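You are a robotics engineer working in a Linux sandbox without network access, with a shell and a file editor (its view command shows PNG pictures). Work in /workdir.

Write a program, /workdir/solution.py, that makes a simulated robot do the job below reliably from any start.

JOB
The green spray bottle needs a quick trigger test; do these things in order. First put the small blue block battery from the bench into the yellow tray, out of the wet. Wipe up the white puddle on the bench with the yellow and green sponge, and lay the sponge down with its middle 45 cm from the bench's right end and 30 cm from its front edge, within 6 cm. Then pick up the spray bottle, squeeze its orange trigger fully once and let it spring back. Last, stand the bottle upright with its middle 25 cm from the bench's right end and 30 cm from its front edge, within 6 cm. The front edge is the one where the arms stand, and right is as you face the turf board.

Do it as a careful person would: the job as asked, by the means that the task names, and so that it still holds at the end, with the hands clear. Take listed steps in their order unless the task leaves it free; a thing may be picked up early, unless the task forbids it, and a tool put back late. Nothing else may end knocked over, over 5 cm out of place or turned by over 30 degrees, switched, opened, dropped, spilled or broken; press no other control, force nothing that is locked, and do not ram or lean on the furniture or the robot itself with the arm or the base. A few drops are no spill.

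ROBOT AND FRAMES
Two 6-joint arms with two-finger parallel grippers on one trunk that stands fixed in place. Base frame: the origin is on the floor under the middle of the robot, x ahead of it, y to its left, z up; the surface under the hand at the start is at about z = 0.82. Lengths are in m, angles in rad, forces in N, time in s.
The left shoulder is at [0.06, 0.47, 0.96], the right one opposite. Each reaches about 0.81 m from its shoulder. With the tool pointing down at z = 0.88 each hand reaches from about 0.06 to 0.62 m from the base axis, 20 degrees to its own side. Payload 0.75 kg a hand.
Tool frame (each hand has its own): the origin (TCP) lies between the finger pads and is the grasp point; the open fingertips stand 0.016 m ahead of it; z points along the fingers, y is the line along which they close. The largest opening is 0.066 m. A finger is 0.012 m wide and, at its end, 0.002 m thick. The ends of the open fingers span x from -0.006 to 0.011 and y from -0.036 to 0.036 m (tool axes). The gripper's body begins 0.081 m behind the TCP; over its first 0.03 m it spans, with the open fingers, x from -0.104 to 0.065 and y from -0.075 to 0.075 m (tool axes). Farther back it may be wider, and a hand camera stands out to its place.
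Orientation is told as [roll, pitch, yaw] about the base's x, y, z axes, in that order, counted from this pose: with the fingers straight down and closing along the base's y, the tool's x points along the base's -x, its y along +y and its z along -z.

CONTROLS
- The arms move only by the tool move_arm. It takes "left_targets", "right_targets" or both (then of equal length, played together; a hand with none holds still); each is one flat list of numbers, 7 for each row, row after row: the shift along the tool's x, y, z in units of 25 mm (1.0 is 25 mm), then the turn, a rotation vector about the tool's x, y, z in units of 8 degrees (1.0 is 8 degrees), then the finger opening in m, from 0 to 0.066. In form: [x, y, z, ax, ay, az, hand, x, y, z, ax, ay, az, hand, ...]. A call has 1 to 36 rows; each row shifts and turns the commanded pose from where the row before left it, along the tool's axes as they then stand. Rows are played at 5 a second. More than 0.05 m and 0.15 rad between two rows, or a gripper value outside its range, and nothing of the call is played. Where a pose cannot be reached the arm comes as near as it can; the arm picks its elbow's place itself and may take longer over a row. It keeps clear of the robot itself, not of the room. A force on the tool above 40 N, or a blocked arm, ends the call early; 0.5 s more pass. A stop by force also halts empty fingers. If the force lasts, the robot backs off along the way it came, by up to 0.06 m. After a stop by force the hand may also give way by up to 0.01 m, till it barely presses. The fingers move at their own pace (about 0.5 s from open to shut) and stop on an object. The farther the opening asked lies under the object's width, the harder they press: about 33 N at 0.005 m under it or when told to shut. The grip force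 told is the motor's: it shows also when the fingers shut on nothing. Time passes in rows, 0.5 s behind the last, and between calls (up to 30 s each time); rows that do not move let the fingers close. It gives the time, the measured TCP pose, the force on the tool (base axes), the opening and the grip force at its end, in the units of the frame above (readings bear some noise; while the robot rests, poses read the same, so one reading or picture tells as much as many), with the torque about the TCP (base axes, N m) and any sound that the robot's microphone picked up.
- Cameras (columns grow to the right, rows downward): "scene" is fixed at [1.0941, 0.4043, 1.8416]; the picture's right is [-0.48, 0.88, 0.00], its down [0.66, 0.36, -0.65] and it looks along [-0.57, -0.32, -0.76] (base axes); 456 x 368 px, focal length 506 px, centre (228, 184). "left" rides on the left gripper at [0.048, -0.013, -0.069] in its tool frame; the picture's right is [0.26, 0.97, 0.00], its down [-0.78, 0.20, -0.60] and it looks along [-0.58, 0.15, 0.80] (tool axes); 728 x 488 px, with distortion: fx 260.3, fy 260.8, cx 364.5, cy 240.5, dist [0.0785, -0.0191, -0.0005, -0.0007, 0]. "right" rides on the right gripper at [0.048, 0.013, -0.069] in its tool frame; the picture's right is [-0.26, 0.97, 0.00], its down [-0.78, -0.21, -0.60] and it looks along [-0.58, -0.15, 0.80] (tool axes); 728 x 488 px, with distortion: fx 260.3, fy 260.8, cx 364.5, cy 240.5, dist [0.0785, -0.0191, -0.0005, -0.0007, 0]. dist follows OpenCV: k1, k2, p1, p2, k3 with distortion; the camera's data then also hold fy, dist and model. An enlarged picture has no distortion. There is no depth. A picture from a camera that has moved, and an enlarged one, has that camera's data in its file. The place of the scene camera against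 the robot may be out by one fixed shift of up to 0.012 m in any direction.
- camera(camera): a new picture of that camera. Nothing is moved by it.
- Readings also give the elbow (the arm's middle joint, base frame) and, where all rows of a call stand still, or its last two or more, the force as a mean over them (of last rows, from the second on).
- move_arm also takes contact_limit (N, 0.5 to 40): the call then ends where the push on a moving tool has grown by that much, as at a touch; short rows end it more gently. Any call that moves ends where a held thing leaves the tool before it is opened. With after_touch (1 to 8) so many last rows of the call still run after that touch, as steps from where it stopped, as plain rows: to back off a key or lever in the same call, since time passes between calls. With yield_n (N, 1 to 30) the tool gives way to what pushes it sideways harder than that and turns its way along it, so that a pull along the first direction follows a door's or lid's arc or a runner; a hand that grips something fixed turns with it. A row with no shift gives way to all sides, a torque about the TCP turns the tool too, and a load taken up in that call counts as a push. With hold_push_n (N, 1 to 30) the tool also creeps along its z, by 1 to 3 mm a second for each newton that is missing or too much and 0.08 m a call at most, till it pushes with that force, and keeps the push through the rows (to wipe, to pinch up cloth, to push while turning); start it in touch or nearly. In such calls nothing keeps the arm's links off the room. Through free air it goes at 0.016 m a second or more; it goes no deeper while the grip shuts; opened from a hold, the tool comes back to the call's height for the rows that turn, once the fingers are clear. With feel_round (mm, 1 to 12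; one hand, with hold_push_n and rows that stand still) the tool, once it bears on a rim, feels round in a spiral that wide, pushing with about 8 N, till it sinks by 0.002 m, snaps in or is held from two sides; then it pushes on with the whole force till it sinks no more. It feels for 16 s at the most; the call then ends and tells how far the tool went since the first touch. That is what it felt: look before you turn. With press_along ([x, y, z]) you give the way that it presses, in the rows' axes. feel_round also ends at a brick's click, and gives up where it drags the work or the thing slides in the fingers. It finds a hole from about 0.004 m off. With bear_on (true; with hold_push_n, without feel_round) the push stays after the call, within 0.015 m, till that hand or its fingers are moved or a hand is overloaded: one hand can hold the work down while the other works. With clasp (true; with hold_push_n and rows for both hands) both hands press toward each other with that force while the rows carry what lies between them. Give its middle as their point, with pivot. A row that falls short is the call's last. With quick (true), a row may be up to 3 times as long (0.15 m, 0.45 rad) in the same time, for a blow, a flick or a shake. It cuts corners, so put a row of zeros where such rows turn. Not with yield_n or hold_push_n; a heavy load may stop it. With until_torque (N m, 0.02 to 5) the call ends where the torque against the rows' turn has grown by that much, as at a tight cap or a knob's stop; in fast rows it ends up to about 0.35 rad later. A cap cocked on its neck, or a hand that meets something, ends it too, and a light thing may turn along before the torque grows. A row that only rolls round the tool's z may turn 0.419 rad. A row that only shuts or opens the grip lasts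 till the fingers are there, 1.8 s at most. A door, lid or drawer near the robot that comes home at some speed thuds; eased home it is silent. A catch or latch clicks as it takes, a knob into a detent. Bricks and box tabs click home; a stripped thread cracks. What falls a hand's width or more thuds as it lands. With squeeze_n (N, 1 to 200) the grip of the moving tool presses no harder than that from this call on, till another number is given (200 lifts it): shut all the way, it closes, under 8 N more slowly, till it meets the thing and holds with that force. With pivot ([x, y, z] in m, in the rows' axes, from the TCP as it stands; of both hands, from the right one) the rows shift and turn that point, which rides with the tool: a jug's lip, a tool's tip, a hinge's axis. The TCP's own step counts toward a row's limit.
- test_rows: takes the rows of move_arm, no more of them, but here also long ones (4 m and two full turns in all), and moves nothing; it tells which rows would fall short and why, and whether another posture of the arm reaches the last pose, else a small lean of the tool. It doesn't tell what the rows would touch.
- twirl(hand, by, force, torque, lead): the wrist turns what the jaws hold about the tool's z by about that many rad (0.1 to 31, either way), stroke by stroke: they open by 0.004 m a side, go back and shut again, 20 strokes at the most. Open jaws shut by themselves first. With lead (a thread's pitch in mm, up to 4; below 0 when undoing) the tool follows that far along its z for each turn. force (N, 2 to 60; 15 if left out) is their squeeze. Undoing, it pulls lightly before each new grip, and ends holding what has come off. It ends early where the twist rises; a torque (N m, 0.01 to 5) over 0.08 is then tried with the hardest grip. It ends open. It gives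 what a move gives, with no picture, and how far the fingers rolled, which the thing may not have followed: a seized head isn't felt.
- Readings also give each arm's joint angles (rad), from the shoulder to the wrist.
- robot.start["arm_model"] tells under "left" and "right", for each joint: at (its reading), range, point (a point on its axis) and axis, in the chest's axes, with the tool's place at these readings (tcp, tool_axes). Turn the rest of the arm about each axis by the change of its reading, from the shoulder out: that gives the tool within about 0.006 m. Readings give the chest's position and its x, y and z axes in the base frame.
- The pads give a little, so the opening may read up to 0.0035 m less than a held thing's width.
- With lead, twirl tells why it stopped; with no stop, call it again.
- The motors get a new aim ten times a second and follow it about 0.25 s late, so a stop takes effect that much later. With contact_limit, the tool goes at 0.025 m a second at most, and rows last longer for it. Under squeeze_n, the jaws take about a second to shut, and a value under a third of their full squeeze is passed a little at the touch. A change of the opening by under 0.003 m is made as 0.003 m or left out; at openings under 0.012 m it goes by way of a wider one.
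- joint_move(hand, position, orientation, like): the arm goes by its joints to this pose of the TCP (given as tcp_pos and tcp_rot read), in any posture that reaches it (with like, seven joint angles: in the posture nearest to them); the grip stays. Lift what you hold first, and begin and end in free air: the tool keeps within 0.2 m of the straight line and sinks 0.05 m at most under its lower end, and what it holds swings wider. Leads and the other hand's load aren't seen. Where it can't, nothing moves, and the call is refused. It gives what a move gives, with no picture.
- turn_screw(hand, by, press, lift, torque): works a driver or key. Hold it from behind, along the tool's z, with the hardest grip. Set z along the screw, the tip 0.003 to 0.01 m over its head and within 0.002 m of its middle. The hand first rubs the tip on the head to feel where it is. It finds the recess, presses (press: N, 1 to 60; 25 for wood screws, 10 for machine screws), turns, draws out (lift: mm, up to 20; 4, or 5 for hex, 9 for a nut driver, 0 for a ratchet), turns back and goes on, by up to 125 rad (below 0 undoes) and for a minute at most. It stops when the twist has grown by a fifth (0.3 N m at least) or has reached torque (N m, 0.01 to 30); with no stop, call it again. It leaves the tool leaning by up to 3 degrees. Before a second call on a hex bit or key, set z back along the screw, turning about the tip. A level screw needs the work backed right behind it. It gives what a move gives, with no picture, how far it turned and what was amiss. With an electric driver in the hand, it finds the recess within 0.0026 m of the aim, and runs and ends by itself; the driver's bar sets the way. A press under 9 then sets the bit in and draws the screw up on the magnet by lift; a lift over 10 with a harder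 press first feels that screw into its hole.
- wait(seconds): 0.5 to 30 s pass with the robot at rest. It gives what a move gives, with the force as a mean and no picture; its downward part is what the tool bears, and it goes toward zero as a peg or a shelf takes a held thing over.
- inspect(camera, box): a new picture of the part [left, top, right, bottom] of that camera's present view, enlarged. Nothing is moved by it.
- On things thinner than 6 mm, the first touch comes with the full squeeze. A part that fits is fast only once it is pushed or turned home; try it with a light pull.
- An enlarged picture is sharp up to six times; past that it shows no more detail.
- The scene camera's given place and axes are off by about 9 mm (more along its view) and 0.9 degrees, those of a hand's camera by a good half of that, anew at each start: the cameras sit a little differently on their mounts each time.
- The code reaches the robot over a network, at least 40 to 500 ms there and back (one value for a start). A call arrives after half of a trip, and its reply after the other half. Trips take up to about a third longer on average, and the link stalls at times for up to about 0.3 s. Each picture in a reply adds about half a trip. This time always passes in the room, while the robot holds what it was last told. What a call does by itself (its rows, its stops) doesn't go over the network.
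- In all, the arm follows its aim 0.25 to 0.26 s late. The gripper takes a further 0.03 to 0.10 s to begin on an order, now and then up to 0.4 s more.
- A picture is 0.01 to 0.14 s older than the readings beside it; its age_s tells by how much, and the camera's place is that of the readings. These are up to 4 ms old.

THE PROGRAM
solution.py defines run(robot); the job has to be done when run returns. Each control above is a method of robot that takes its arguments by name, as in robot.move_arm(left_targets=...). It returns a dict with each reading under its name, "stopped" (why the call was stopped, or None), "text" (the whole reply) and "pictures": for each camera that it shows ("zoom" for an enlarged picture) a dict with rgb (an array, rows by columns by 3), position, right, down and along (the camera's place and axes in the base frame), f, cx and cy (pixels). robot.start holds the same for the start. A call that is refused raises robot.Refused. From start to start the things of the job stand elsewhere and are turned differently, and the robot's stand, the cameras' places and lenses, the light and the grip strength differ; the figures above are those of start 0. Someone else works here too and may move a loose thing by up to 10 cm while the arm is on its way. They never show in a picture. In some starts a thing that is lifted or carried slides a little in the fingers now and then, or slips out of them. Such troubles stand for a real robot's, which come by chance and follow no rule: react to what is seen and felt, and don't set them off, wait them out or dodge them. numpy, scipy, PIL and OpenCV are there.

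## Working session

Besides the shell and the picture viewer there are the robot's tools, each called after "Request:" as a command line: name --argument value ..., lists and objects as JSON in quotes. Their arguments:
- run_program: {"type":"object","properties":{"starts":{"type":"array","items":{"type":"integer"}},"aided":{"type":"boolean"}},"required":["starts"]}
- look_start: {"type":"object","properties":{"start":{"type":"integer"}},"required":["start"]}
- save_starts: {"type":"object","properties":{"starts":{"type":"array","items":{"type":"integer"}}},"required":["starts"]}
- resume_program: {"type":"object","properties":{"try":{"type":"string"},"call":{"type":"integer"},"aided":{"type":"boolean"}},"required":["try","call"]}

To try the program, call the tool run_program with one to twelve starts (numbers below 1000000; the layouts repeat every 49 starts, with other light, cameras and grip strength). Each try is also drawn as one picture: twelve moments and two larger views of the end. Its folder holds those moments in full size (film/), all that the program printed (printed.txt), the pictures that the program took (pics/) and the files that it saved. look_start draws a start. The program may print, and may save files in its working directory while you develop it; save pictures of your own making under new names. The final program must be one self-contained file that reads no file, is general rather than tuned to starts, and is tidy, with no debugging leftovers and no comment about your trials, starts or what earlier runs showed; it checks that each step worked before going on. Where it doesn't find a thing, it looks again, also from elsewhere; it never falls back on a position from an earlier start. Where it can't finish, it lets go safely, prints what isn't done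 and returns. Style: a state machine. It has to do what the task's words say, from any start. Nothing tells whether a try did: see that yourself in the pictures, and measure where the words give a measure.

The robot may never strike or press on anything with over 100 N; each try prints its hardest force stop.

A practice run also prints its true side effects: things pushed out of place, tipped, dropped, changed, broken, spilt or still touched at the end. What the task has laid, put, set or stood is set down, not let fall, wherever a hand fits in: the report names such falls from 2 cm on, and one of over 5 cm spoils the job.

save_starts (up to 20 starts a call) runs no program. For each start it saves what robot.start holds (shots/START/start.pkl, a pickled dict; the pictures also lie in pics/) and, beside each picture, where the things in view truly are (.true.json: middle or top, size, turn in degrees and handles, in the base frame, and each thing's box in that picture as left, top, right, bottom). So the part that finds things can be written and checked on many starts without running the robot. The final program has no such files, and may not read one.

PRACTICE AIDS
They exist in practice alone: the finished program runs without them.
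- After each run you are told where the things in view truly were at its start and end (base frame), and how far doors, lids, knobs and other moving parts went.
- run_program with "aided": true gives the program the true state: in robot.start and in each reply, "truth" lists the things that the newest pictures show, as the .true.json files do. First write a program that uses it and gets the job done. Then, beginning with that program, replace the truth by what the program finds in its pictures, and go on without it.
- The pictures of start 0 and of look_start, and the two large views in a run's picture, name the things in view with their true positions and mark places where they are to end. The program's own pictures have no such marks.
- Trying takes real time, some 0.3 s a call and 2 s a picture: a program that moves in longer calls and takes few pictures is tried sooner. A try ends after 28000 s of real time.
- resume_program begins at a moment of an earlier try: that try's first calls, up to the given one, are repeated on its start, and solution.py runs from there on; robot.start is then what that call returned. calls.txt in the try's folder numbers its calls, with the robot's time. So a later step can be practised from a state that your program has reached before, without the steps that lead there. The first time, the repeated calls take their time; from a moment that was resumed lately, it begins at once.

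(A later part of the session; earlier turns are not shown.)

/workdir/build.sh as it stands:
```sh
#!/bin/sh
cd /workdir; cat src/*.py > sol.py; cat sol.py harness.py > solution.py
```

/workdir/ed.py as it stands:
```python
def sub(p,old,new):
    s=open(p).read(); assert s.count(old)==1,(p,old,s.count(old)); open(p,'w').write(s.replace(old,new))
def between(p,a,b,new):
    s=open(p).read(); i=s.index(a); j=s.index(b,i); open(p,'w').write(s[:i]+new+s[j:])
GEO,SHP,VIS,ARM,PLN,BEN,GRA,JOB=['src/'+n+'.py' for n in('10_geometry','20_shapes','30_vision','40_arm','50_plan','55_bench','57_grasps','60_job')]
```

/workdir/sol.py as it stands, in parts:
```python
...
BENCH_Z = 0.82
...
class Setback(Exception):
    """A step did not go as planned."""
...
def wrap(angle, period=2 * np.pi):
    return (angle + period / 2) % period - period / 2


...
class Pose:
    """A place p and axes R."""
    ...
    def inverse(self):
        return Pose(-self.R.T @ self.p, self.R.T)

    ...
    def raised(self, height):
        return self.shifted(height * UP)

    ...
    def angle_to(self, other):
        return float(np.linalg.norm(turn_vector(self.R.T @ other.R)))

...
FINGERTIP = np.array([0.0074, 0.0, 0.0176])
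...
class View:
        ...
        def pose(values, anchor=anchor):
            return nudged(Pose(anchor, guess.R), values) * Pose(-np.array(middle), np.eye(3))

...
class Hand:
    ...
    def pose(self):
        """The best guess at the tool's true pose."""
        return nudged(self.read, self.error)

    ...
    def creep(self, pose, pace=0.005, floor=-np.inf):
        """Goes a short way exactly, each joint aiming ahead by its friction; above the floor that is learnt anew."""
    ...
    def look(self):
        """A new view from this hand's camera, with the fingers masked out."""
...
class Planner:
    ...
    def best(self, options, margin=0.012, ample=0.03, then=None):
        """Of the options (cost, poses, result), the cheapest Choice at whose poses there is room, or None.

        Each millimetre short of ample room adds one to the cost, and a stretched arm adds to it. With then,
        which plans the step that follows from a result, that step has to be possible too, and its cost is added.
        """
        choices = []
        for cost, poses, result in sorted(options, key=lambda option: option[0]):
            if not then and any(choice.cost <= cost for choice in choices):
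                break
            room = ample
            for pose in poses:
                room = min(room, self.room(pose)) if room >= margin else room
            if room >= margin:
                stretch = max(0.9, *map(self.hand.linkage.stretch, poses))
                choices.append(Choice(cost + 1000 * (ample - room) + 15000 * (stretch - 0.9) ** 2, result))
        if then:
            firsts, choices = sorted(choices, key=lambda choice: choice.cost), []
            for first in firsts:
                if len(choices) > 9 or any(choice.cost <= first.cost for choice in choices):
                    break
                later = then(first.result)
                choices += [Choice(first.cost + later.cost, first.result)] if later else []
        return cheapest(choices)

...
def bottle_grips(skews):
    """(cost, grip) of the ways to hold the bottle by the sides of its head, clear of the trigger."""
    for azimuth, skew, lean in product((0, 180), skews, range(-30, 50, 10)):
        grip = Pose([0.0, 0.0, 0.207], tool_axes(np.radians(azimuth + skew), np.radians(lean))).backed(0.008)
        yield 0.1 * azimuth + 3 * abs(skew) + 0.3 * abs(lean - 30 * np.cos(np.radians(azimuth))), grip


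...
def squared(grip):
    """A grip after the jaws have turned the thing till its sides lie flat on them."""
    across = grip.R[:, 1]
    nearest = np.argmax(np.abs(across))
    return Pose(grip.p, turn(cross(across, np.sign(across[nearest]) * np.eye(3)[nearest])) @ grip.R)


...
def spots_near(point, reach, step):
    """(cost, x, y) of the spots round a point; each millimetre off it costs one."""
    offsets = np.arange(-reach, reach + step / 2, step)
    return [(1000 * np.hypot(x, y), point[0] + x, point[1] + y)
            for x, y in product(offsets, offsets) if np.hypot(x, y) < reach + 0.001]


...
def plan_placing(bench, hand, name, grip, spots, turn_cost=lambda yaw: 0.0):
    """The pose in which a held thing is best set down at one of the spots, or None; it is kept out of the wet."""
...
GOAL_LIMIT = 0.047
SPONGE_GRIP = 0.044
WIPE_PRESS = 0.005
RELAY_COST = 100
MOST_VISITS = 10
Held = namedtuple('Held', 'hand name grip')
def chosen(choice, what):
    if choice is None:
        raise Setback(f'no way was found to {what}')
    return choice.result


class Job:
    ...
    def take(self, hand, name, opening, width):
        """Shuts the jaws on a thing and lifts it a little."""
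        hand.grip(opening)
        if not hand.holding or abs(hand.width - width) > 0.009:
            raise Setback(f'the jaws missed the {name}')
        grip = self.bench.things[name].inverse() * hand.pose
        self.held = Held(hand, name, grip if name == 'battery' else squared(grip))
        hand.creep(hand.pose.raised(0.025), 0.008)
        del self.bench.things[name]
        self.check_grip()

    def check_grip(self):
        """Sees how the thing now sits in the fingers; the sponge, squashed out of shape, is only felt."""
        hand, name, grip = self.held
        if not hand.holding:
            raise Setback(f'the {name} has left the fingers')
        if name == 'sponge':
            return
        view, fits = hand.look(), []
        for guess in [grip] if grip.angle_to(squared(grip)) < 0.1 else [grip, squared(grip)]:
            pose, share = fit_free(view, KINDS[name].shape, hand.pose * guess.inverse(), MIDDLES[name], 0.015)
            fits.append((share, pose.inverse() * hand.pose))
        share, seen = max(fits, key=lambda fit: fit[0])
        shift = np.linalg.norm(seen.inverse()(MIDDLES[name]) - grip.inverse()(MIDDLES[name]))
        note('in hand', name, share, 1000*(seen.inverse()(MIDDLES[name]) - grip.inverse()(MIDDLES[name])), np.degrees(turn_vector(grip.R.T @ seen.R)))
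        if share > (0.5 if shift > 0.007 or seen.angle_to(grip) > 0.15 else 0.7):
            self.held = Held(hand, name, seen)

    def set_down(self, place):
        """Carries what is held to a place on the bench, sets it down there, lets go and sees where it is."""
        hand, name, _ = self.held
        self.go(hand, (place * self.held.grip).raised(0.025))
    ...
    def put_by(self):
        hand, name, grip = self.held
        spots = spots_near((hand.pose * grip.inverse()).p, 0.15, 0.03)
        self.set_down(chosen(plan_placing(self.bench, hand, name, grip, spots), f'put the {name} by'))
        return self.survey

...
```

```bash
cd /workdir && cp -r src old/src_023 && cat > e5.py <<'E'
from ed import *
sub(GRA,"grip = Pose([0.0, 0.0, 0.207], tool_axes","grip = Pose([0.0, 0.0, 0.199], tool_axes")
sub(JOB,"""        view, fits = hand.look(), []
        for guess in [grip] if grip.angle_to(squared(grip)) < 0.1 else [grip, squared(grip)]:
""","""        view, fits = hand.look(), []
        for guess in (grip, grip.raised(0.016) if name == 'bottle' else squared(grip)):
""")
sub(JOB,"""            self.held = Held(hand, name, seen)

""","""            self.held = Held(hand, name, seen)
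            if name == 'bottle' and grip(FINGERTIP)[2] < SHALLOW_HOLD <= seen(FINGERTIP)[2]:
                raise Setback('the bottle has slid down in the fingers')

""")
sub(JOB,"SPONGE_GRIP = 0.044\n","SPONGE_GRIP = 0.044\nSHALLOW_HOLD = 0.202\n")
sub(JOB,"""        hand, name, grip = self.held
        hand.creep(hand.pose.raised(BENCH_Z + 0.025""","""        self.check_grip()
        hand, name, grip = self.held
        hand.creep(hand.pose.raised(BENCH_Z + 0.025""")
sub(JOB,"""        spots = spots_near((hand.pose * grip.inverse()).p, 0.15, 0.03)
        self.set_down(chosen(plan_placing(self.bench, hand, name, grip, spots), f'put the {name} by'))
""","""        thing = hand.pose * grip.inverse()
        choice = plan_placing(self.bench, hand, name, grip, spots_near(thing.p, 0.15, 0.03),
                              lambda yaw: 100 * abs(wrap(yaw - thing.yaw)))
        self.set_down(chosen(choice, f'put the {name} by'))
""")
sub(PLN,"""        which plans the step that follows from a result, that step has to be possible too, and its cost is added.
        \"\"\"
        choices = []
""","""        which plans the step that follows from a result, that step has to be possible too, and its cost is added.
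        Half of the margin is a reserve for after the grasp, when the grip may prove other than planned.
        \"\"\"
        choices = []
        if self.hand.holding:
            margin /= 2
""")
E
python3 e5.py && ./build.sh && time python3 t16.py | cut -c1-200 | grep -E "NONE|FAIL|aside|batR"
```

```text
 7 batL 188 az180/50 s0.95 | sp 14 az180/40 w0 s0.81 l1 aside 49 az-0/0 s0.84 | bot 10 az-0/40 s0.59 3s
 9 batL 52 az90/15 s0.84 | sp 10 az180/30 w0 s0.75 l0 aside 47 az-0/10 s0.84 | bot 3 az-0/40 s0.55 3s
10 batR 49 az180/40 s0.92 [0.34 0.12] batL 54 az90/25 s0.67 | sp 2 az180/30 w0 s0.82 l0 | bot 124 az180/20 s0.73 12s
13 aside 12 az-0/30 s0.80 batR 58 az-98/40 s0.90 [0.46 0.03] batL 59 az180/20 s0.87 | sp 42 az180/40 w0 s0.90 l28 | bot 0 az-0/30 s0.58 4s
14 batR 169 az66/50 s0.95 [0.46 0.03] batL 70 az-0/20 s0.87 | sp 42 az-0/40 w0 s0.90 l28 | bot 22 az-0/30 s0.78 4s
17 batR 57 az-82/25 s0.90 [0.46 0.  ] batL 67 az180/20 s0.91 | sp 15 az180/40 w0 s0.83 l0 | bot 94 az180/20 s0.74 9s
20 batR 68 az172/40 s0.90 [0.34 0.03] batL 17 az-0/25 s0.81 | sp 62 az-0/40 w0 s0.90 l28 | bot 25 az-0/30 s0.75 10s
23 batL 115 az-8/40 s0.93 | sp 12 az180/35 w4 s0.77 l0 aside 56 az-0/10 s0.86 | bot 3 az-0/40 s0.55 4s
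24 batR 32 az-90/25 s0.89 [0.34 0.06] batL 70 az90/20 s0.79 | sp 15 az180/40 w0 s0.83 l0 | bot 6 az-0/30 s0.76 6s
26 batL 52 az172/40 s0.91 | sp 12 az180/25 w0 s0.78 l8 aside 64 az180/10 s0.80 | bot 3 az-0/40 s0.60 4s
34 batL 153 az16/45 s0.90 | sp 22 az180/30 w4 s0.81 l3 aside 170 az156/40 s0.91 | bot 42 az-0/40 s0.82 5s
35 batR 110 az98/50 s0.89 [0.51 0.06] batL 63 az-0/30 s0.84 | sp 77 az180/35 w0 s0.90 l61 | bot 12 az-0/40 s0.75 5s
37 batR 191 az66/50 s0.96 [0.46 0.03] batL 60 az-0/20 s0.87 | sp 49 az180/40 w0 s0.90 l28 | bot 0 az-0/30 s0.49 5s
39 batL 190 az-24/45 s0.94 | sp 78 az180/25 w0 s0.89 l74 aside 84 az180/20 s0.83 | bot 30 az-0/40 s0.86 3s
46 batL 83 az180/30 s0.87 | sp 18 az180/30 w15 s0.76 l0 aside 60 az-0/10 s0.87 | bot 3 az-0/40 s0.55 6s
48 batL 70 az-90/30 s0.86 | sp 6 az180/25 w3 s0.79 l0 aside 86 az180/30 s0.84 | bot 12 az-0/40 s0.80 3s
real	1m45.392s
user	3m25.671s
sys	0m0.771s
```

Request:
run_program --starts '[132,135,142,145,146,147,148,149,150,151,153]'

```text
start 132: the program ran to its end; ended at 461 s after 285 calls; force stops 0; side effects: none; picture: runs/024_start132/film.png
truly, at the start (base frame, m): block battery middle [0.635, 0.108, 0.828], turned -161.0 degrees; samples tray middle [0.571, 0.339, 0.84], turned 35.0 degrees; sponge middle [0.411, 0.307, 0.836]; small spray bottle trigger middle [0.509, -0.106, 1.0], turned to -0.0 degrees (shut 0.0, open 20.0); small spray bottle middle [0.497, -0.078, 0.932], turned 113.0 degrees; barbed elbow middle [0.553, 0.298, 0.831], turned 35.0 degrees; barbed joiner middle [0.528, 0.348, 0.831], turned 43.0 degrees; barbed tee middle [0.607, 0.336, 0.831], turned 35.0 degrees; barbed end stop middle [0.586, 0.385, 0.831], turned 25.0 degrees; pipe offcut middle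 [0.468, 0.5, 0.828], turned -90.0 degrees
truly, at the end (base frame, m): block battery middle [0.567, 0.334, 0.831], turned -83.0 degrees; samples tray middle [0.572, 0.339, 0.84], turned 35.0 degrees; sponge middle [0.599, 0.113, 0.836]; bench top top [0.665, 0.42, 0.82], turned -90.0 degrees; small spray bottle trigger middle [0.603, -0.086, 1.0], turned to -0.0 degrees (shut 0.0, open 20.0); small spray bottle middle [0.577, -0.102, 0.932], turned -150.0 degrees; pipe offcut middle [0.468, 0.5, 0.828], turned -90.0 degrees; barbed joiner middle [0.529, 0.348, 0.831], turned 43.0 degrees; barbed elbow middle [0.554, 0.298, 0.831], turned 35.0 degrees; barbed end stop middle [0.587, 0.385, 0.831], turned 25.0 degrees; barbed tee middle [0.608, 0.336, 0.831], turned 35.0 degrees
truly, parts that move: small spray bottle trigger turns from 0 (shut) to 20 (open) degrees: -0 at the start, -0 to 20 on the way, -0 at the end; sprinkler riser with the green nozzle slides from 0 (shut) to 45 (open) mm: -0 at the start, -0 to -0 on the way, -0 at the end; sprinkler riser with the brown nozzle slides from 0 (shut) to 80 (open) mm: -0 at the start, -0 to -0 on the way, -0 at the end
stow_battery: the left arm stopped in row 6 (left hand): the held thing left the tool; the commanded pose is now the measured one
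stow_battery: the left arm stopped in row 6 (left hand): the held thing left the tool; the commanded pose is now the measured one
pick_bottle: the bottle has slid down in the fingers

start 135: the program ran to its end; ended at 322 s after 219 calls; force stops 0; side effects: none; picture: runs/024_start135/film.png
truly, at the start (base frame, m): block battery middle [0.662, -0.103, 0.828], turned -90.0 degrees; samples tray middle [0.485, 0.21, 0.84], turned -168.0 degrees; sponge middle [0.281, 0.056, 0.836]; bench top top [0.615, 0.27, 0.82], turned -90.0 degrees; small spray bottle trigger middle [0.31, -0.27, 1.0], turned to -0.0 degrees (shut 0.0, open 20.0); small spray bottle middle [0.283, -0.286, 0.932], turned -149.0 degrees; barbed end stop middle [0.453, 0.173, 0.831], turned -178.0 degrees; barbed tee middle [0.453, 0.227, 0.831], turned -168.0 degrees; barbed joiner middle [0.521, 0.185, 0.831], turned -160.0 degrees; barbed elbow middle [0.517, 0.24, 0.831], turned -168.0 degrees; pipe offcut middle [0.418, 0.35, 0.828], turned -90.0 degrees; filter head middle [0.738, -0.23, 0.917], turned -90.0 degrees; sprinkler cap with the brown nozzle middle [0.743, -0.135, 0.946], turned -90.0 degrees; sprinkler riser with the brown nozzle middle [0.743, -0.135, 0.9], slid to -0.0 (shut 0.0, open 0.08); filter bowl middle [0.738, -0.23, 0.861], turned -90.0 degrees; tall pop-up sprinkler middle [0.743, -0.135, 0.88], turned -90.0 degrees
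truly, at the end (base frame, m): block battery middle [0.493, 0.213, 0.831], turned 27.0 degrees; samples tray middle [0.487, 0.209, 0.84], turned -168.0 degrees; sponge middle [0.524, -0.037, 0.836]; bench top top [0.615, 0.27, 0.82], turned -90.0 degrees; small spray bottle trigger middle [0.571, -0.226, 1.0], turned to -0.0 degrees (shut 0.0, open 20.0); small spray bottle middle [0.545, -0.242, 0.932], turned -149.0 degrees; measuring jug middle [0.36, 0.585, 0.892], turned -90.0 degrees; pipe offcut middle [0.418, 0.35, 0.828], turned -90.0 degrees; barbed tee middle [0.455, 0.226, 0.831], turned -168.0 degrees; barbed end stop middle [0.455, 0.172, 0.831], turned -178.0 degrees; barbed elbow middle [0.519, 0.24, 0.831], turned -168.0 degrees; barbed joiner middle [0.523, 0.184, 0.831], turned -160.0 degrees; insulating tape middle [0.545, 0.585, 0.829], turned -90.0 degrees
truly, parts that move: small spray bottle trigger turns from 0 (shut) to 20 (open) degrees: -0 at the start, -0 to 20 on the way, -0 at the end; sprinkler riser with the brown nozzle slides from 0 (shut) to 80 (open) mm: -0 at the start, -0 to -0 on the way, -0 at the end; sprinkler riser with the green nozzle slides from 0 (shut) to 45 (open) mm: -0 at the start, -0 to -0 on the way, -0 at the end

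start 142: the program ran to its end; ended at 297 s after 154 calls; force stops 0; side effects: none; picture: runs/024_start142/film.png
truly, at the start (base frame, m): block battery middle [0.565, 0.111, 0.828], turned -42.0 degrees; samples tray middle [0.547, 0.285, 0.84], turned 82.0 degrees; sponge middle [0.399, 0.221, 0.836]; bench top top [0.565, 0.37, 0.82], turned -90.0 degrees; small spray bottle trigger middle [0.239, -0.221, 1.0], turned to -0.0 degrees (shut 0.0, open 20.0); small spray bottle middle [0.268, -0.23, 0.932], turned -18.0 degrees; barbed joiner middle [0.511, 0.259, 0.831], turned 90.0 degrees; barbed elbow middle [0.565, 0.244, 0.831], turned 82.0 degrees; barbed end stop middle [0.523, 0.327, 0.831], turned 72.0 degrees; pipe offcut middle [0.366, 0.45, 0.828], turned -90.0 degrees; barbed tee middle [0.573, 0.31, 0.831], turned 82.0 degrees; catch cup middle [0.681, 0.14, 0.868], turned -90.0 degrees; sprinkler cap with the green nozzle middle [0.696, 0.035, 0.911], turned -90.0 degrees; catch cup middle [0.691, 0.24, 0.868], turned -90.0 degrees; sprinkler cap with the brown nozzle middle [0.691, -0.035, 0.946], turned -90.0 degrees; sprinkler riser with the green nozzle middle [0.696, 0.035, 0.882], slid to -0.0 (shut 0.0, open 0.045)
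truly, at the end (base frame, m): block battery middle [0.552, 0.272, 0.831], turned -23.0 degrees; samples tray middle [0.549, 0.284, 0.84], turned 82.0 degrees; sponge middle [0.491, 0.049, 0.836]; bench top top [0.565, 0.37, 0.82], turned -90.0 degrees; small spray bottle trigger middle [0.52, -0.143, 1.0], turned to -0.0 degrees (shut 0.0, open 20.0); small spray bottle middle [0.494, -0.159, 0.932], turned -150.0 degrees; pipe offcut middle [0.366, 0.45, 0.828], turned -90.0 degrees; barbed end stop middle [0.525, 0.327, 0.831], turned 72.0 degrees; barbed joiner middle [0.513, 0.259, 0.831], turned 90.0 degrees; barbed tee middle [0.576, 0.31, 0.831], turned 79.0 degrees; barbed elbow middle [0.566, 0.243, 0.831], turned 87.0 degrees
truly, parts that move: small spray bottle trigger turns from 0 (shut) to 20 (open) degrees: -0 at the start, -0 to 20 on the way, -0 at the end; sprinkler riser with the green nozzle slides from 0 (shut) to 45 (open) mm: -0 at the start, -0 to -0 on the way, -0 at the end; sprinkler riser with the brown nozzle slides from 0 (shut) to 80 (open) mm: -0 at the start, -0 to -0 on the way, -0 at the end; drip line bleed lever turns from 0 (shut) to 90 (open) degrees: 0 at the start, 0 to 0 on the way, 0 at the end; blue tap lever turns from 0 (shut) to 90 (open) degrees: 0 at the start, 0 to 0 on the way, 0 at the end

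start 145: the program ran to its end; ended at 316 s after 227 calls; force stops 0; side effects: sponge was laid on the spill, not wiped over it; picture: runs/024_start145/film.png
truly, at the start (base frame, m): block battery middle [0.648, 0.097, 0.828], turned 34.0 degrees; samples tray middle [0.573, 0.227, 0.84], turned -90.0 degrees; sponge middle [0.405, 0.284, 0.836]; bench top top [0.665, 0.37, 0.82], turned -90.0 degrees; small spray bottle trigger middle [0.493, -0.186, 1.0], turned to -0.0 degrees (shut 0.0, open 20.0); small spray bottle middle [0.504, -0.215, 0.932], turned -69.0 degrees; barbed tee middle [0.55, 0.199, 0.831], turned -90.0 degrees; barbed elbow middle [0.55, 0.265, 0.831], turned -90.0 degrees; barbed end stop middle [0.603, 0.188, 0.831], turned -100.0 degrees; barbed joiner middle [0.605, 0.257, 0.831], turned -82.0 degrees; pipe offcut middle [0.451, 0.45, 0.828], turned -90.0 degrees
truly, at the end (base frame, m): block battery middle [0.648, 0.097, 0.828], turned 34.0 degrees; samples tray middle [0.573, 0.227, 0.84], turned -90.0 degrees; sponge middle [0.405, 0.284, 0.836]; bench top top [0.665, 0.37, 0.82], turned -90.0 degrees; small spray bottle trigger middle [0.494, -0.274, 1.0], turned to -0.0 degrees (shut 0.0, open 20.0); small spray bottle middle [0.468, -0.29, 0.932], turned -147.0 degrees; pipe offcut middle [0.451, 0.45, 0.828], turned -90.0 degrees; barbed elbow middle [0.55, 0.265, 0.831], turned -90.0 degrees; barbed tee middle [0.55, 0.199, 0.831], turned -90.0 degrees
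truly, parts that move: small spray bottle trigger turns from 0 (shut) to 20 (open) degrees: -0 at the start, -0 to -0 on the way, -0 at the end; sprinkler riser with the green nozzle slides from 0 (shut) to 45 (open) mm: -0 at the start, -0 to -0 on the way, -0 at the end; sprinkler riser with the brown nozzle slides from 0 (shut) to 80 (open) mm: -0 at the start, -0 to -0 on the way, -0 at the end; blue tap lever turns from 0 (shut) to 90 (open) degrees: 0 at the start, 0 to 0 on the way, 0 at the end
pick_bottle: the bottle has slid down in the fingers
not done: put the battery into the tray
not done: wipe up the puddle
not done: lay the sponge in its place
not done: squeeze the trigger
not done: stand the bottle in its place

start 146: the program ran to its end; ended at 476 s after 296 calls; force stops 0; side effects: none; picture: runs/024_start146/film.png
truly, at the start (base frame, m): block battery middle [0.622, 0.226, 0.828], turned -6.0 degrees; samples tray middle [0.518, 0.398, 0.84], turned -141.0 degrees; sponge middle [0.322, 0.229, 0.836]; bench top top [0.615, 0.42, 0.82], turned -90.0 degrees; small spray bottle trigger middle [0.427, -0.131, 1.0], turned to -0.0 degrees (shut 0.0, open 20.0); small spray bottle middle [0.431, -0.101, 0.932], turned 82.0 degrees; barbed end stop middle [0.506, 0.351, 0.831], turned -151.0 degrees; barbed tee middle [0.482, 0.398, 0.831], turned -141.0 degrees; pipe offcut middle [0.4, 0.5, 0.828], turned -90.0 degrees; barbed joiner middle [0.561, 0.392, 0.831], turned -133.0 degrees; barbed elbow middle [0.533, 0.439, 0.831], turned -141.0 degrees
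truly, at the end (base frame, m): block battery middle [0.525, 0.403, 0.831], turned -35.0 degrees; samples tray middle [0.518, 0.394, 0.84], turned -141.0 degrees; sponge middle [0.547, 0.101, 0.836]; bench top top [0.615, 0.42, 0.82], turned -90.0 degrees; small spray bottle trigger middle [0.573, -0.077, 1.0], turned to -0.0 degrees (shut 0.0, open 20.0); small spray bottle middle [0.551, -0.099, 0.932], turned -136.0 degrees; pipe offcut middle [0.4, 0.5, 0.828], turned -90.0 degrees; barbed tee middle [0.483, 0.397, 0.831], turned -141.0 degrees; barbed end stop middle [0.506, 0.348, 0.831], turned -151.0 degrees; barbed elbow middle [0.535, 0.438, 0.831], turned -138.0 degrees; barbed joiner middle [0.563, 0.39, 0.831], turned -133.0 degrees
truly, parts that move: small spray bottle trigger turns from 0 (shut) to 20 (open) degrees: -0 at the start, -0 to 20 on the way, -0 at the end; sprinkler riser with the green nozzle slides from 0 (shut) to 45 (open) mm: -0 at the start, -0 to -0 on the way, -0 at the end; sprinkler riser with the brown nozzle slides from 0 (shut) to 80 (open) mm: -0 at the start, -0 to -0 on the way, -0 at the end
wipe: no way was found to wipe the puddle
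squeeze_trigger: the trigger has not gone home

start 147: the program ran to its end; ended at 236 s after 160 calls; force stops 0; side effects: none; picture: runs/024_start147/film.png
truly, at the start (base frame, m): block battery middle [0.631, 0.061, 0.828], turned -97.0 degrees; samples tray middle [0.559, 0.257, 0.84], turned 73.0 degrees; sponge middle [0.423, 0.25, 0.836]; bench top top [0.615, 0.37, 0.82], turned -90.0 degrees; small spray bottle trigger middle [0.407, -0.121, 1.0], turned to -0.0 degrees (shut 0.0, open 20.0); small spray bottle middle [0.377, -0.113, 0.932], turned 166.0 degrees; barbed joiner middle [0.519, 0.238, 0.831], turned 81.0 degrees; barbed end stop middle [0.543, 0.303, 0.831], turned 63.0 degrees; barbed elbow middle [0.57, 0.214, 0.831], turned 73.0 degrees; pipe offcut middle [0.412, 0.45, 0.828], turned -90.0 degrees; barbed tee middle [0.589, 0.277, 0.831], turned 73.0 degrees
truly, at the end (base frame, m): block battery middle [0.56, 0.241, 0.831], turned -91.0 degrees; samples tray middle [0.561, 0.256, 0.84], turned 73.0 degrees; sponge middle [0.546, 0.052, 0.836]; bench top top [0.615, 0.37, 0.82], turned -90.0 degrees; small spray bottle trigger middle [0.564, -0.154, 1.0], turned to -0.0 degrees (shut 0.0, open 20.0); small spray bottle middle [0.537, -0.169, 0.932], turned -151.0 degrees; pipe offcut middle [0.412, 0.45, 0.828], turned -90.0 degrees; barbed end stop middle [0.544, 0.302, 0.831], turned 63.0 degrees; barbed joiner middle [0.521, 0.237, 0.831], turned 81.0 degrees; barbed tee middle [0.591, 0.276, 0.831], turned 73.0 degrees
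truly, parts that move: small spray bottle trigger turns from 0 (shut) to 20 (open) degrees: -0 at the start, -0 to 20 on the way, -0 at the end; sprinkler riser with the brown nozzle slides from 0 (shut) to 80 (open) mm: -0 at the start, -0 to -0 on the way, -0 at the end; sprinkler riser with the green nozzle slides from 0 (shut) to 45 (open) mm: -0 at the start, -0 to -0 on the way, -0 at the end; drip line bleed lever turns from 0 (shut) to 90 (open) degrees: 0 at the start, 0 to 0 on the way, 0 at the end; blue tap lever turns from 0 (shut) to 90 (open) degrees: 0 at the start, 0 to 0 on the way, 0 at the end

start 148: the program ran to its end; ended at 265 s after 154 calls; force stops 0; side effects: none; picture: runs/024_start148/film.png
truly, at the start (base frame, m): block battery middle [0.57, 0.2, 0.828], turned 7.0 degrees; samples tray middle [0.521, 0.311, 0.84], turned 174.0 degrees; sponge middle [0.284, 0.145, 0.836]; bench top top [0.615, 0.37, 0.82], turned -90.0 degrees; small spray bottle trigger middle [0.432, -0.28, 1.0], turned to -0.0 degrees (shut 0.0, open 20.0); small spray bottle middle [0.455, -0.259, 0.932], turned 43.0 degrees; measuring jug middle [0.36, 0.685, 0.892], turned -90.0 degrees; insulating tape middle [0.545, 0.685, 0.829], turned -90.0 degrees; cross screwdriver middle [0.545, 0.87, 0.835], turned -86.0 degrees; pipe offcut middle [0.38, 0.45, 0.828], turned -90.0 degrees; station module middle [0.656, 0.73, 0.837], turned -93.0 degrees; station module middle [0.668, 0.794, 0.837], turned -76.0 degrees; station module middle [0.653, 0.86, 0.837], turned -96.0 degrees; station module middle [0.663, 0.925, 0.837], turned -82.0 degrees
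truly, at the end (base frame, m): block battery middle [0.528, 0.314, 0.831], turned -112.0 degrees; samples tray middle [0.523, 0.313, 0.84], turned 175.0 degrees; sponge middle [0.54, 0.044, 0.836]; bench top top [0.615, 0.37, 0.82], turned -90.0 degrees; small spray bottle trigger middle [0.491, -0.186, 1.0], turned to -0.0 degrees (shut 0.0, open 20.0); small spray bottle middle [0.517, -0.171, 0.932], turned 30.0 degrees; pipe offcut middle [0.38, 0.45, 0.828], turned -90.0 degrees; barbed tee middle [0.497, 0.341, 0.831], turned 170.0 degrees; barbed end stop middle [0.482, 0.286, 0.831], turned 165.0 degrees; measuring jug middle [0.36, 0.685, 0.892], turned -90.0 degrees; barbed joiner middle [0.55, 0.278, 0.831], turned -177.0 degrees; barbed elbow middle [0.563, 0.331, 0.831], turned 175.0 degrees
truly, parts that move: small spray bottle trigger turns from 0 (shut) to 20 (open) degrees: -0 at the start, -0 to 20 on the way, -0 at the end; sprinkler riser with the brown nozzle slides from 0 (shut) to 80 (open) mm: -0 at the start, -0 to -0 on the way, -0 at the end; sprinkler riser with the green nozzle slides from 0 (shut) to 45 (open) mm: -0 at the start, -0 to -0 on the way, -0 at the end

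start 149: the program ran to its end; ended at 278 s after 157 calls; force stops 0; side effects: none; picture: runs/024_start149/film.png
truly, at the start (base frame, m): block battery middle [0.59, 0.165, 0.828], turned -96.0 degrees; samples tray middle [0.557, 0.315, 0.84], turned -78.0 degrees; sponge middle [0.397, 0.197, 0.836]; bench top top [0.615, 0.37, 0.82], turned -90.0 degrees; small spray bottle trigger middle [0.248, -0.205, 1.0], turned to -0.0 degrees (shut 0.0, open 20.0); small spray bottle middle [0.279, -0.199, 0.932], turned 10.0 degrees; measuring jug middle [0.36, 0.685, 0.892], turned -90.0 degrees; insulating tape middle [0.545, 0.685, 0.829], turned -90.0 degrees; cross screwdriver middle [0.545, 0.87, 0.835], turned -86.0 degrees; pipe offcut middle [0.405, 0.45, 0.828], turned -90.0 degrees; station module middle [0.656, 0.73, 0.837], turned -93.0 degrees; filter head middle [0.725, -0.13, 0.917], turned -90.0 degrees; sprinkler cap with the brown nozzle middle [0.73, -0.035, 0.946], turned -90.0 degrees; station module middle [0.668, 0.794, 0.837], turned -76.0 degrees; station module middle [0.653, 0.86, 0.837], turned -96.0 degrees; sprinkler riser with the brown nozzle middle [0.73, -0.035, 0.9], slid to -0.0 (shut 0.0, open 0.08)
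truly, at the end (base frame, m): block battery middle [0.555, 0.322, 0.831], turned -80.0 degrees; samples tray middle [0.558, 0.314, 0.84], turned -78.0 degrees; sponge middle [0.539, 0.044, 0.836]; bench top top [0.615, 0.37, 0.82], turned -90.0 degrees; small spray bottle trigger middle [0.574, -0.143, 1.0], turned to -0.0 degrees (shut 0.0, open 20.0); small spray bottle middle [0.548, -0.158, 0.932], turned -150.0 degrees; pipe offcut middle [0.405, 0.45, 0.828], turned -90.0 degrees; barbed elbow middle [0.528, 0.347, 0.831], turned -78.0 degrees; measuring jug middle [0.36, 0.685, 0.892], turned -90.0 degrees; barbed tee middle [0.542, 0.282, 0.831], turned -78.0 degrees; barbed joiner middle [0.583, 0.351, 0.831], turned -70.0 degrees; barbed end stop middle [0.595, 0.283, 0.831], turned -88.0 degrees
truly, parts that move: small spray bottle trigger turns from 0 (shut) to 20 (open) degrees: -0 at the start, -0 to 20 on the way, -0 at the end; sprinkler riser with the brown nozzle slides from 0 (shut) to 80 (open) mm: -0 at the start, -0 to -0 on the way, -0 at the end; sprinkler riser with the green nozzle slides from 0 (shut) to 45 (open) mm: -0 at the start, -0 to -0 on the way, -0 at the end; drip line bleed lever turns from 0 (shut) to 90 (open) degrees: 0 at the start, 0 to 0 on the way, 0 at the end

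start 150: the program ran to its end; ended at 250 s after 171 calls; force stops 0; side effects: none; picture: runs/024_start150/film.png
truly, at the start (base frame, m): block battery middle [0.649, 0.143, 0.828], turned 160.0 degrees; samples tray middle [0.583, 0.437, 0.84], turned 77.0 degrees; sponge middle [0.355, 0.33, 0.836]; bench top top [0.615, 0.47, 0.82], turned -90.0 degrees; small spray bottle trigger middle [0.328, -0.122, 1.0], turned to -0.0 degrees (shut 0.0, open 20.0); small spray bottle middle [0.326, -0.153, 0.932], turned -94.0 degrees; barbed joiner middle [0.545, 0.415, 0.831], turned 85.0 degrees
truly, at the end (base frame, m): block battery middle [0.582, 0.431, 0.831], turned 167.0 degrees; samples tray middle [0.584, 0.438, 0.84], turned 77.0 degrees; sponge middle [0.541, 0.143, 0.836]; bench top top [0.615, 0.47, 0.82], turned -90.0 degrees; small spray bottle trigger middle [0.552, -0.046, 1.0], turned to -0.0 degrees (shut 0.0, open 20.0); small spray bottle middle [0.53, -0.067, 0.932], turned -136.0 degrees; pipe offcut middle [0.392, 0.55, 0.828], turned -90.0 degrees; barbed joiner middle [0.546, 0.416, 0.831], turned 85.0 degrees; barbed end stop middle [0.564, 0.482, 0.831], turned 67.0 degrees; barbed elbow middle [0.598, 0.396, 0.831], turned 77.0 degrees
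truly, parts that move: small spray bottle trigger turns from 0 (shut) to 20 (open) degrees: -0 at the start, -0 to 20 on the way, -0 at the end; sprinkler riser with the green nozzle slides from 0 (shut) to 45 (open) mm: -0 at the start, -0 to -0 on the way, -0 at the end; sprinkler riser with the brown nozzle slides from 0 (shut) to 80 (open) mm: -0 at the start, -0 to -0 on the way, -0 at the end; blue tap lever turns from 0 (shut) to 90 (open) degrees: 0 at the start, 0 to 0 on the way, 0 at the end
pick_battery: the battery is not in sight

start 151: the program ran to its end; ended at 273 s after 182 calls; force stops 0; side effects: none; picture: runs/024_start151/film.png
truly, at the start (base frame, m): block battery middle [0.509, 0.033, 0.828], turned 29.0 degrees; samples tray middle [0.566, 0.203, 0.84], turned -117.0 degrees; sponge middle [0.325, 0.137, 0.836]; bench top top [0.615, 0.32, 0.82], turned -90.0 degrees; small spray bottle trigger middle [0.322, -0.219, 1.0], turned to -0.0 degrees (shut 0.0, open 20.0); small spray bottle middle [0.291, -0.223, 0.932], turned -173.0 degrees; barbed tee middle [0.533, 0.189, 0.831], turned -117.0 degrees; barbed end stop middle [0.574, 0.155, 0.831], turned -127.0 degrees; sprinkler cap with the brown nozzle middle [0.731, -0.085, 0.946], turned -90.0 degrees; filter head middle [0.726, -0.18, 0.917], turned -90.0 degrees; pipe offcut middle [0.406, 0.4, 0.828], turned -90.0 degrees; barbed elbow middle [0.563, 0.247, 0.831], turned -117.0 degrees; sprinkler riser with the brown nozzle middle [0.731, -0.085, 0.9], slid to -0.0 (shut 0.0, open 0.08); tall pop-up sprinkler middle [0.731, -0.085, 0.88], turned -90.0 degrees; filter bowl middle [0.726, -0.18, 0.861], turned -90.0 degrees
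truly, at the end (base frame, m): block battery middle [0.568, 0.209, 0.831], turned 79.0 degrees; samples tray middle [0.567, 0.203, 0.84], turned -117.0 degrees; sponge middle [0.551, 0.003, 0.836]; bench top top [0.615, 0.32, 0.82], turned -90.0 degrees; small spray bottle trigger middle [0.577, -0.192, 1.0], turned to -0.0 degrees (shut 0.0, open 20.0); small spray bottle middle [0.55, -0.206, 0.933], turned -150.0 degrees; pipe offcut middle [0.406, 0.4, 0.828], turned -90.0 degrees; measuring jug middle [0.36, 0.635, 0.892], turned -90.0 degrees; barbed elbow middle [0.564, 0.247, 0.831], turned -117.0 degrees; barbed tee middle [0.534, 0.188, 0.831], turned -117.0 degrees
truly, parts that move: small spray bottle trigger turns from 0 (shut) to 20 (open) degrees: -0 at the start, -0 to 20 on the way, -0 at the end; sprinkler riser with the brown nozzle slides from 0 (shut) to 80 (open) mm: -0 at the start, -0 to -0 on the way, -0 at the end; sprinkler riser with the green nozzle slides from 0 (shut) to 45 (open) mm: -0 at the start, -0 to -0 on the way, -0 at the end; drip line bleed lever turns from 0 (shut) to 90 (open) degrees: 0 at the start, 0 to 0 on the way, 0 at the end; blue tap lever turns from 0 (shut) to 90 (open) degrees: 0 at the start, 0 to 0 on the way, 0 at the end
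pick_bottle: the bottle has slid down in the fingers

start 153: the program ran to its end; ended at 270 s after 152 calls; force stops 0; side effects: none; picture: runs/024_start153/film.png
truly, at the start (base frame, m): block battery middle [0.585, -0.003, 0.828], turned -122.0 degrees; samples tray middle [0.579, 0.31, 0.84], turned -151.0 degrees; sponge middle [0.364, 0.223, 0.836]; bench top top [0.615, 0.37, 0.82], turned -90.0 degrees; small spray bottle trigger middle [0.343, -0.127, 1.0], turned to -0.0 degrees (shut 0.0, open 20.0); small spray bottle middle [0.374, -0.124, 0.932], turned 5.0 degrees; barbed end stop middle [0.559, 0.265, 0.831], turned -161.0 degrees; barbed tee middle [0.543, 0.316, 0.831], turned -151.0 degrees; pipe offcut middle [0.405, 0.45, 0.828], turned -90.0 degrees; barbed joiner middle [0.621, 0.296, 0.831], turned -143.0 degrees; barbed elbow middle [0.601, 0.348, 0.831], turned -151.0 degrees
truly, at the end (base frame, m): block battery middle [0.601, 0.316, 0.831], turned -61.0 degrees; samples tray middle [0.582, 0.31, 0.84], turned -151.0 degrees; sponge middle [0.539, 0.055, 0.836]; bench top top [0.615, 0.37, 0.82], turned -90.0 degrees; small spray bottle middle [0.511, -0.171, 0.932], turned 31.0 degrees; pipe offcut middle [0.405, 0.45, 0.828], turned -90.0 degrees; measuring jug middle [0.36, 0.685, 0.892], turned -90.0 degrees; barbed tee middle [0.546, 0.316, 0.831], turned -151.0 degrees; barbed end stop middle [0.562, 0.265, 0.831], turned -161.0 degrees; barbed elbow middle [0.605, 0.348, 0.831], turned -148.0 degrees
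truly, parts that move: small spray bottle trigger turns from 0 (shut) to 20 (open) degrees: -0 at the start, -0 to 20 on the way, -0 at the end; sprinkler riser with the brown nozzle slides from 0 (shut) to 80 (open) mm: -0 at the start, -0 to -0 on the way, -0 at the end; sprinkler riser with the green nozzle slides from 0 (shut) to 45 (open) mm: -0 at the start, -0 to -0 on the way, -0 at the end; drip line bleed lever turns from 0 (shut) to 90 (open) degrees: 0 at the start, 0 to 0 on the way, 0 at the end
```

```bash
cd /workdir; grep -E "^(survey|SETBACK|.* plan|locate tray)" runs/024_start145/log.txt | cut -c1-260 | head -8; echo == 146; grep -E "^(survey|SETBACK|.* plan|still|pinch|in hand|pressed)|heard" runs/024_start146/log.txt | cut -c1-230; n=$(grep -n "SETBACK squeeze" runs/024_start146/log.txt | head -1 | cut -d: -f1); sed -n "$((n-6)),$((n+3))p" runs/024_start146/log.txt | cut -c1-200
```

```text
survey {'battery': [0.653, 0.088, 124.947], 'tray': [0.574, 0.222, 90.323], 'sponge': [0.41, 0.287, -169.006], 'bottle': [0.508, -0.228, 110.1]} [3, 2, 2, 3] 0.29 -0.406 (738, [0.431, -0.002]) [[0.0033, -1.5, -3.5, -0.5, True], [0.0045, -2.7, -3.5, -1.2, True]
locate tray [0.576 0.233] moved [ 2.7 10.8] -0.374 score 7.2 err [ 0.1 -0.3  5.1] [-0.  -4.7 -1.2]
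bottle plan 46.2 az-8 ln40
bottle plan 2.9 az-0 ln30
bottle plan 2.9 az-0 ln30
bottle plan 2.9 az-0 ln30
bottle plan 2.9 az-0 ln30
bottle plan 2.9 az-0 ln30
== 146
survey {'battery': [0.627, 0.229, 83.241], 'tray': [0.521, 0.403, 39.186], 'sponge': [0.325, 0.231, 149.073], 'bottle': [0.435, -0.087, -98.481]} [3, 3, 2, 5] 0.242 -0.35 (717, [0.383, 0.054]) [[0.0028, 1.9, 4.5, 2.1, True], [0.00
battery plan left 70.6 az-90 ln30
in hand battery 0.877 [ 2.1 -2.  -3.5] [-0.983 -0.863 -0.925]
tray plan 52.0 [0.01  0.001 0.023] az-74 ln31
in hand battery 0.992 [-0.016  0.043 -0.003] [-0.28   0.254 -0.165]
sponge plan 2.5 az180 ln30
wipe plan 0.076 120.0 [[0.312, 0.013], [0.412, 0.071], [0.389, 0.075], [0.371, 0.076], [0.355, 0.062], [0.359, 0.041], [0.376, 0.026], [0.396, 0.032], [0.406, 0.048], [0.412, 0.071], [0.359, 0.041]]
pressed -0.003
still wet 5 1.0
SETBACK wipe no way was found to wipe the puddle
survey {'tray': [0.52, 0.401, 39.202], 'sponge': [0.543, 0.109, 136.593], 'bottle': [0.435, -0.086, -98.35]} [3, 3, 4] 0.242 -0.35 (5, [0.445, -0.023]) [[0.0018, 1.6, 5.1, 1.6, True], [0.0024, -0.2, 1.3, -2.5, True]]
bottle plan 86.2 az180 ln30
in hand bottle 0.739 [ 0.227  0.477 -0.549] [-0.627  0.156 -0.182]
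in hand bottle 0.661 [-0.172  0.018 -0.285] [0.072 0.444 0.036]
sponge plan 12.7 az180 ln40
wipe plan 0.005 130.0 [[0.399, -0.061], [0.448, -0.02], [0.445, -0.019], [0.442, -0.02], [0.441, -0.022], [0.442, -0.025], [0.444, -0.027], [0.447, -0.026], [0.449, -0.023], [0.448, -0.02], [0.442, -0.025]]
pressed -0.001
still wet 0 1.0
bottle plan 12.4 az-0 ln40
in hand bottle 0.9 [-0.2 -1.3  1.2] [0.6 1.3 0.3]
in hand bottle 0.784 [-0.033  0.12  -0.075] [-0.737 -0.623 -0.035]
pinch look 0.64 [-22.5 -22.7 -19.5] [-1.9  7.7 -5.6]
pinch look 0.762 [7.4 1.  1.1] [-0.703 -0.25  -0.174]
pinch look 0.639 [1.4 1.7 1.5] [-0.299 -0.371 -0.701]
pinch look 0.599 [0.5 0.6 1.2] [0.623 0.166 0.469]
SETBACK squeeze_trigger the trigger has not gone home
in hand bottle 0.746 [0.125 0.025 0.496] [-1.4  3.2 -0.3]
survey {'tray': [0.519, 0.402, 39.506], 'sponge': [0.55, 0.108, 153.14], 'bottle': [0.371, -0.152, 11.867]} [2, 2, 4] 0.242 -0.35 (5, [0.445, -0.023]) [[0.0026, 1.1, 5.1, 0.8, True], [0.0027, -0.3, 1.4, -2.3, True]]
bottle plan 24.5 az-0 ln40
in hand bottle 0.702 [ 1.6 -3.9 -2.8] [ 0.9  2.4 -0.1]
in hand bottle 0.715 [-0.196 -0.287  0.676] [0.665 0.58  0.121]
pinch look 0.695 [-17.6 -16.7   7.3] [ 1.3  4.1 -4.5]
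pinch look 0.609 [ 5.1  0.2 -1.7] [ 0.461  0.12  -0.413]
pinch look 0.631 [1.4 1.7 0.9] [-0.538 -0.266 -0.977]
pinch look 0.57 [0.759 0.607 0.242] [-0.016 -0.261 -0.07 ]
  #268 430.9 l 3  [0.3681, -0.1321, 1.0393] F [-7.7, 13.0, 1.4] w 0.045 32.8 ['heard: click']
in hand bottle 0.725 [ 0.585  0.341 -0.439] [-0.22  -0.793  0.955]
in hand bottle 0.718 [ 0.221 -0.126  0.099] [ 0.505 -0.185 -0.059]
survey {'tray': [0.518, 0.402, 39.246], 'sponge': [0.548, 0.107, 153.099], 'bottle': [0.549, -0.099, 45.007]} [3, 4, 4] 0.242 -0.35 (5, [0.445, -0.023]) [[0.0002, 1.7, 5.0, 1.7, True], [0.0033, -0.3, 1.6, -2.5, True]]
pinch look 0.599 [0.5 0.6 1.2] [0.623 0.166 0.469]
  #211 342.6 l 4  [0.363, -0.1088, 1.0206] F [-0.6, -0.4, -9.3] w 0.066 0.0 
  #212 343.9 l 3  [0.3642, -0.1084, 1.0246] F [10.2, -15.0, -7.4] w 0.066 0.0 
  #213 345.1 l 3  [0.3599, -0.1081, 1.021] F [10.0, -15.6, -5.9] w 0.066 0.1 
  #214 347.2 l 7  [0.3713, -0.1318, 1.0225] F [-12.3, 27.8, 1.8] w 0.066 0.1 
  #215 348.7 l 3  [0.3622, -0.1372, 1.0228] F [-12.6, 21.1, 2.8] w 0.03 33.2 
SETBACK squeeze_trigger the trigger has not gone home
  #216 350.2 l 3  [0.3593, -0.1392, 1.0224] F [-11.5, 16.8, 3.6] w 0.066 0.1 
  #217 352.3 l 7  [0.3495, -0.0903, 1.0278] F [10.4, -16.5, -5.1] w 0.066 0.1 
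  #218 354.0 l 4  [0.3286, -0.0046, 1.0002] F [8.2, -13.0, -6.9] w 0.066 0.1 
```

View /workdir/runs/024_start145/film/01_27s.png

```text
The path /workdir/runs/024_start145/film/01_27s.png does not exist. Please provide a valid path.
```

```bash
cd /workdir && ls runs/024_start145/film runs/024_start146/film
```

```text
runs/024_start145/film:
00_0s.png
01_18s.png
02_42s.png
03_58s.png
04_82s.png
05_99s.png
06_124s.png
07_149s.png
08_185s.png
09_219s.png
10_272s.png
11_316s.png

runs/024_start146/film:
00_0s.png
01_23s.png
02_50s.png
03_74s.png
04_98s.png
05_125s.png
06_165s.png
07_207s.png
08_262s.png
09_326s.png
10_403s.png
11_476s.png
```

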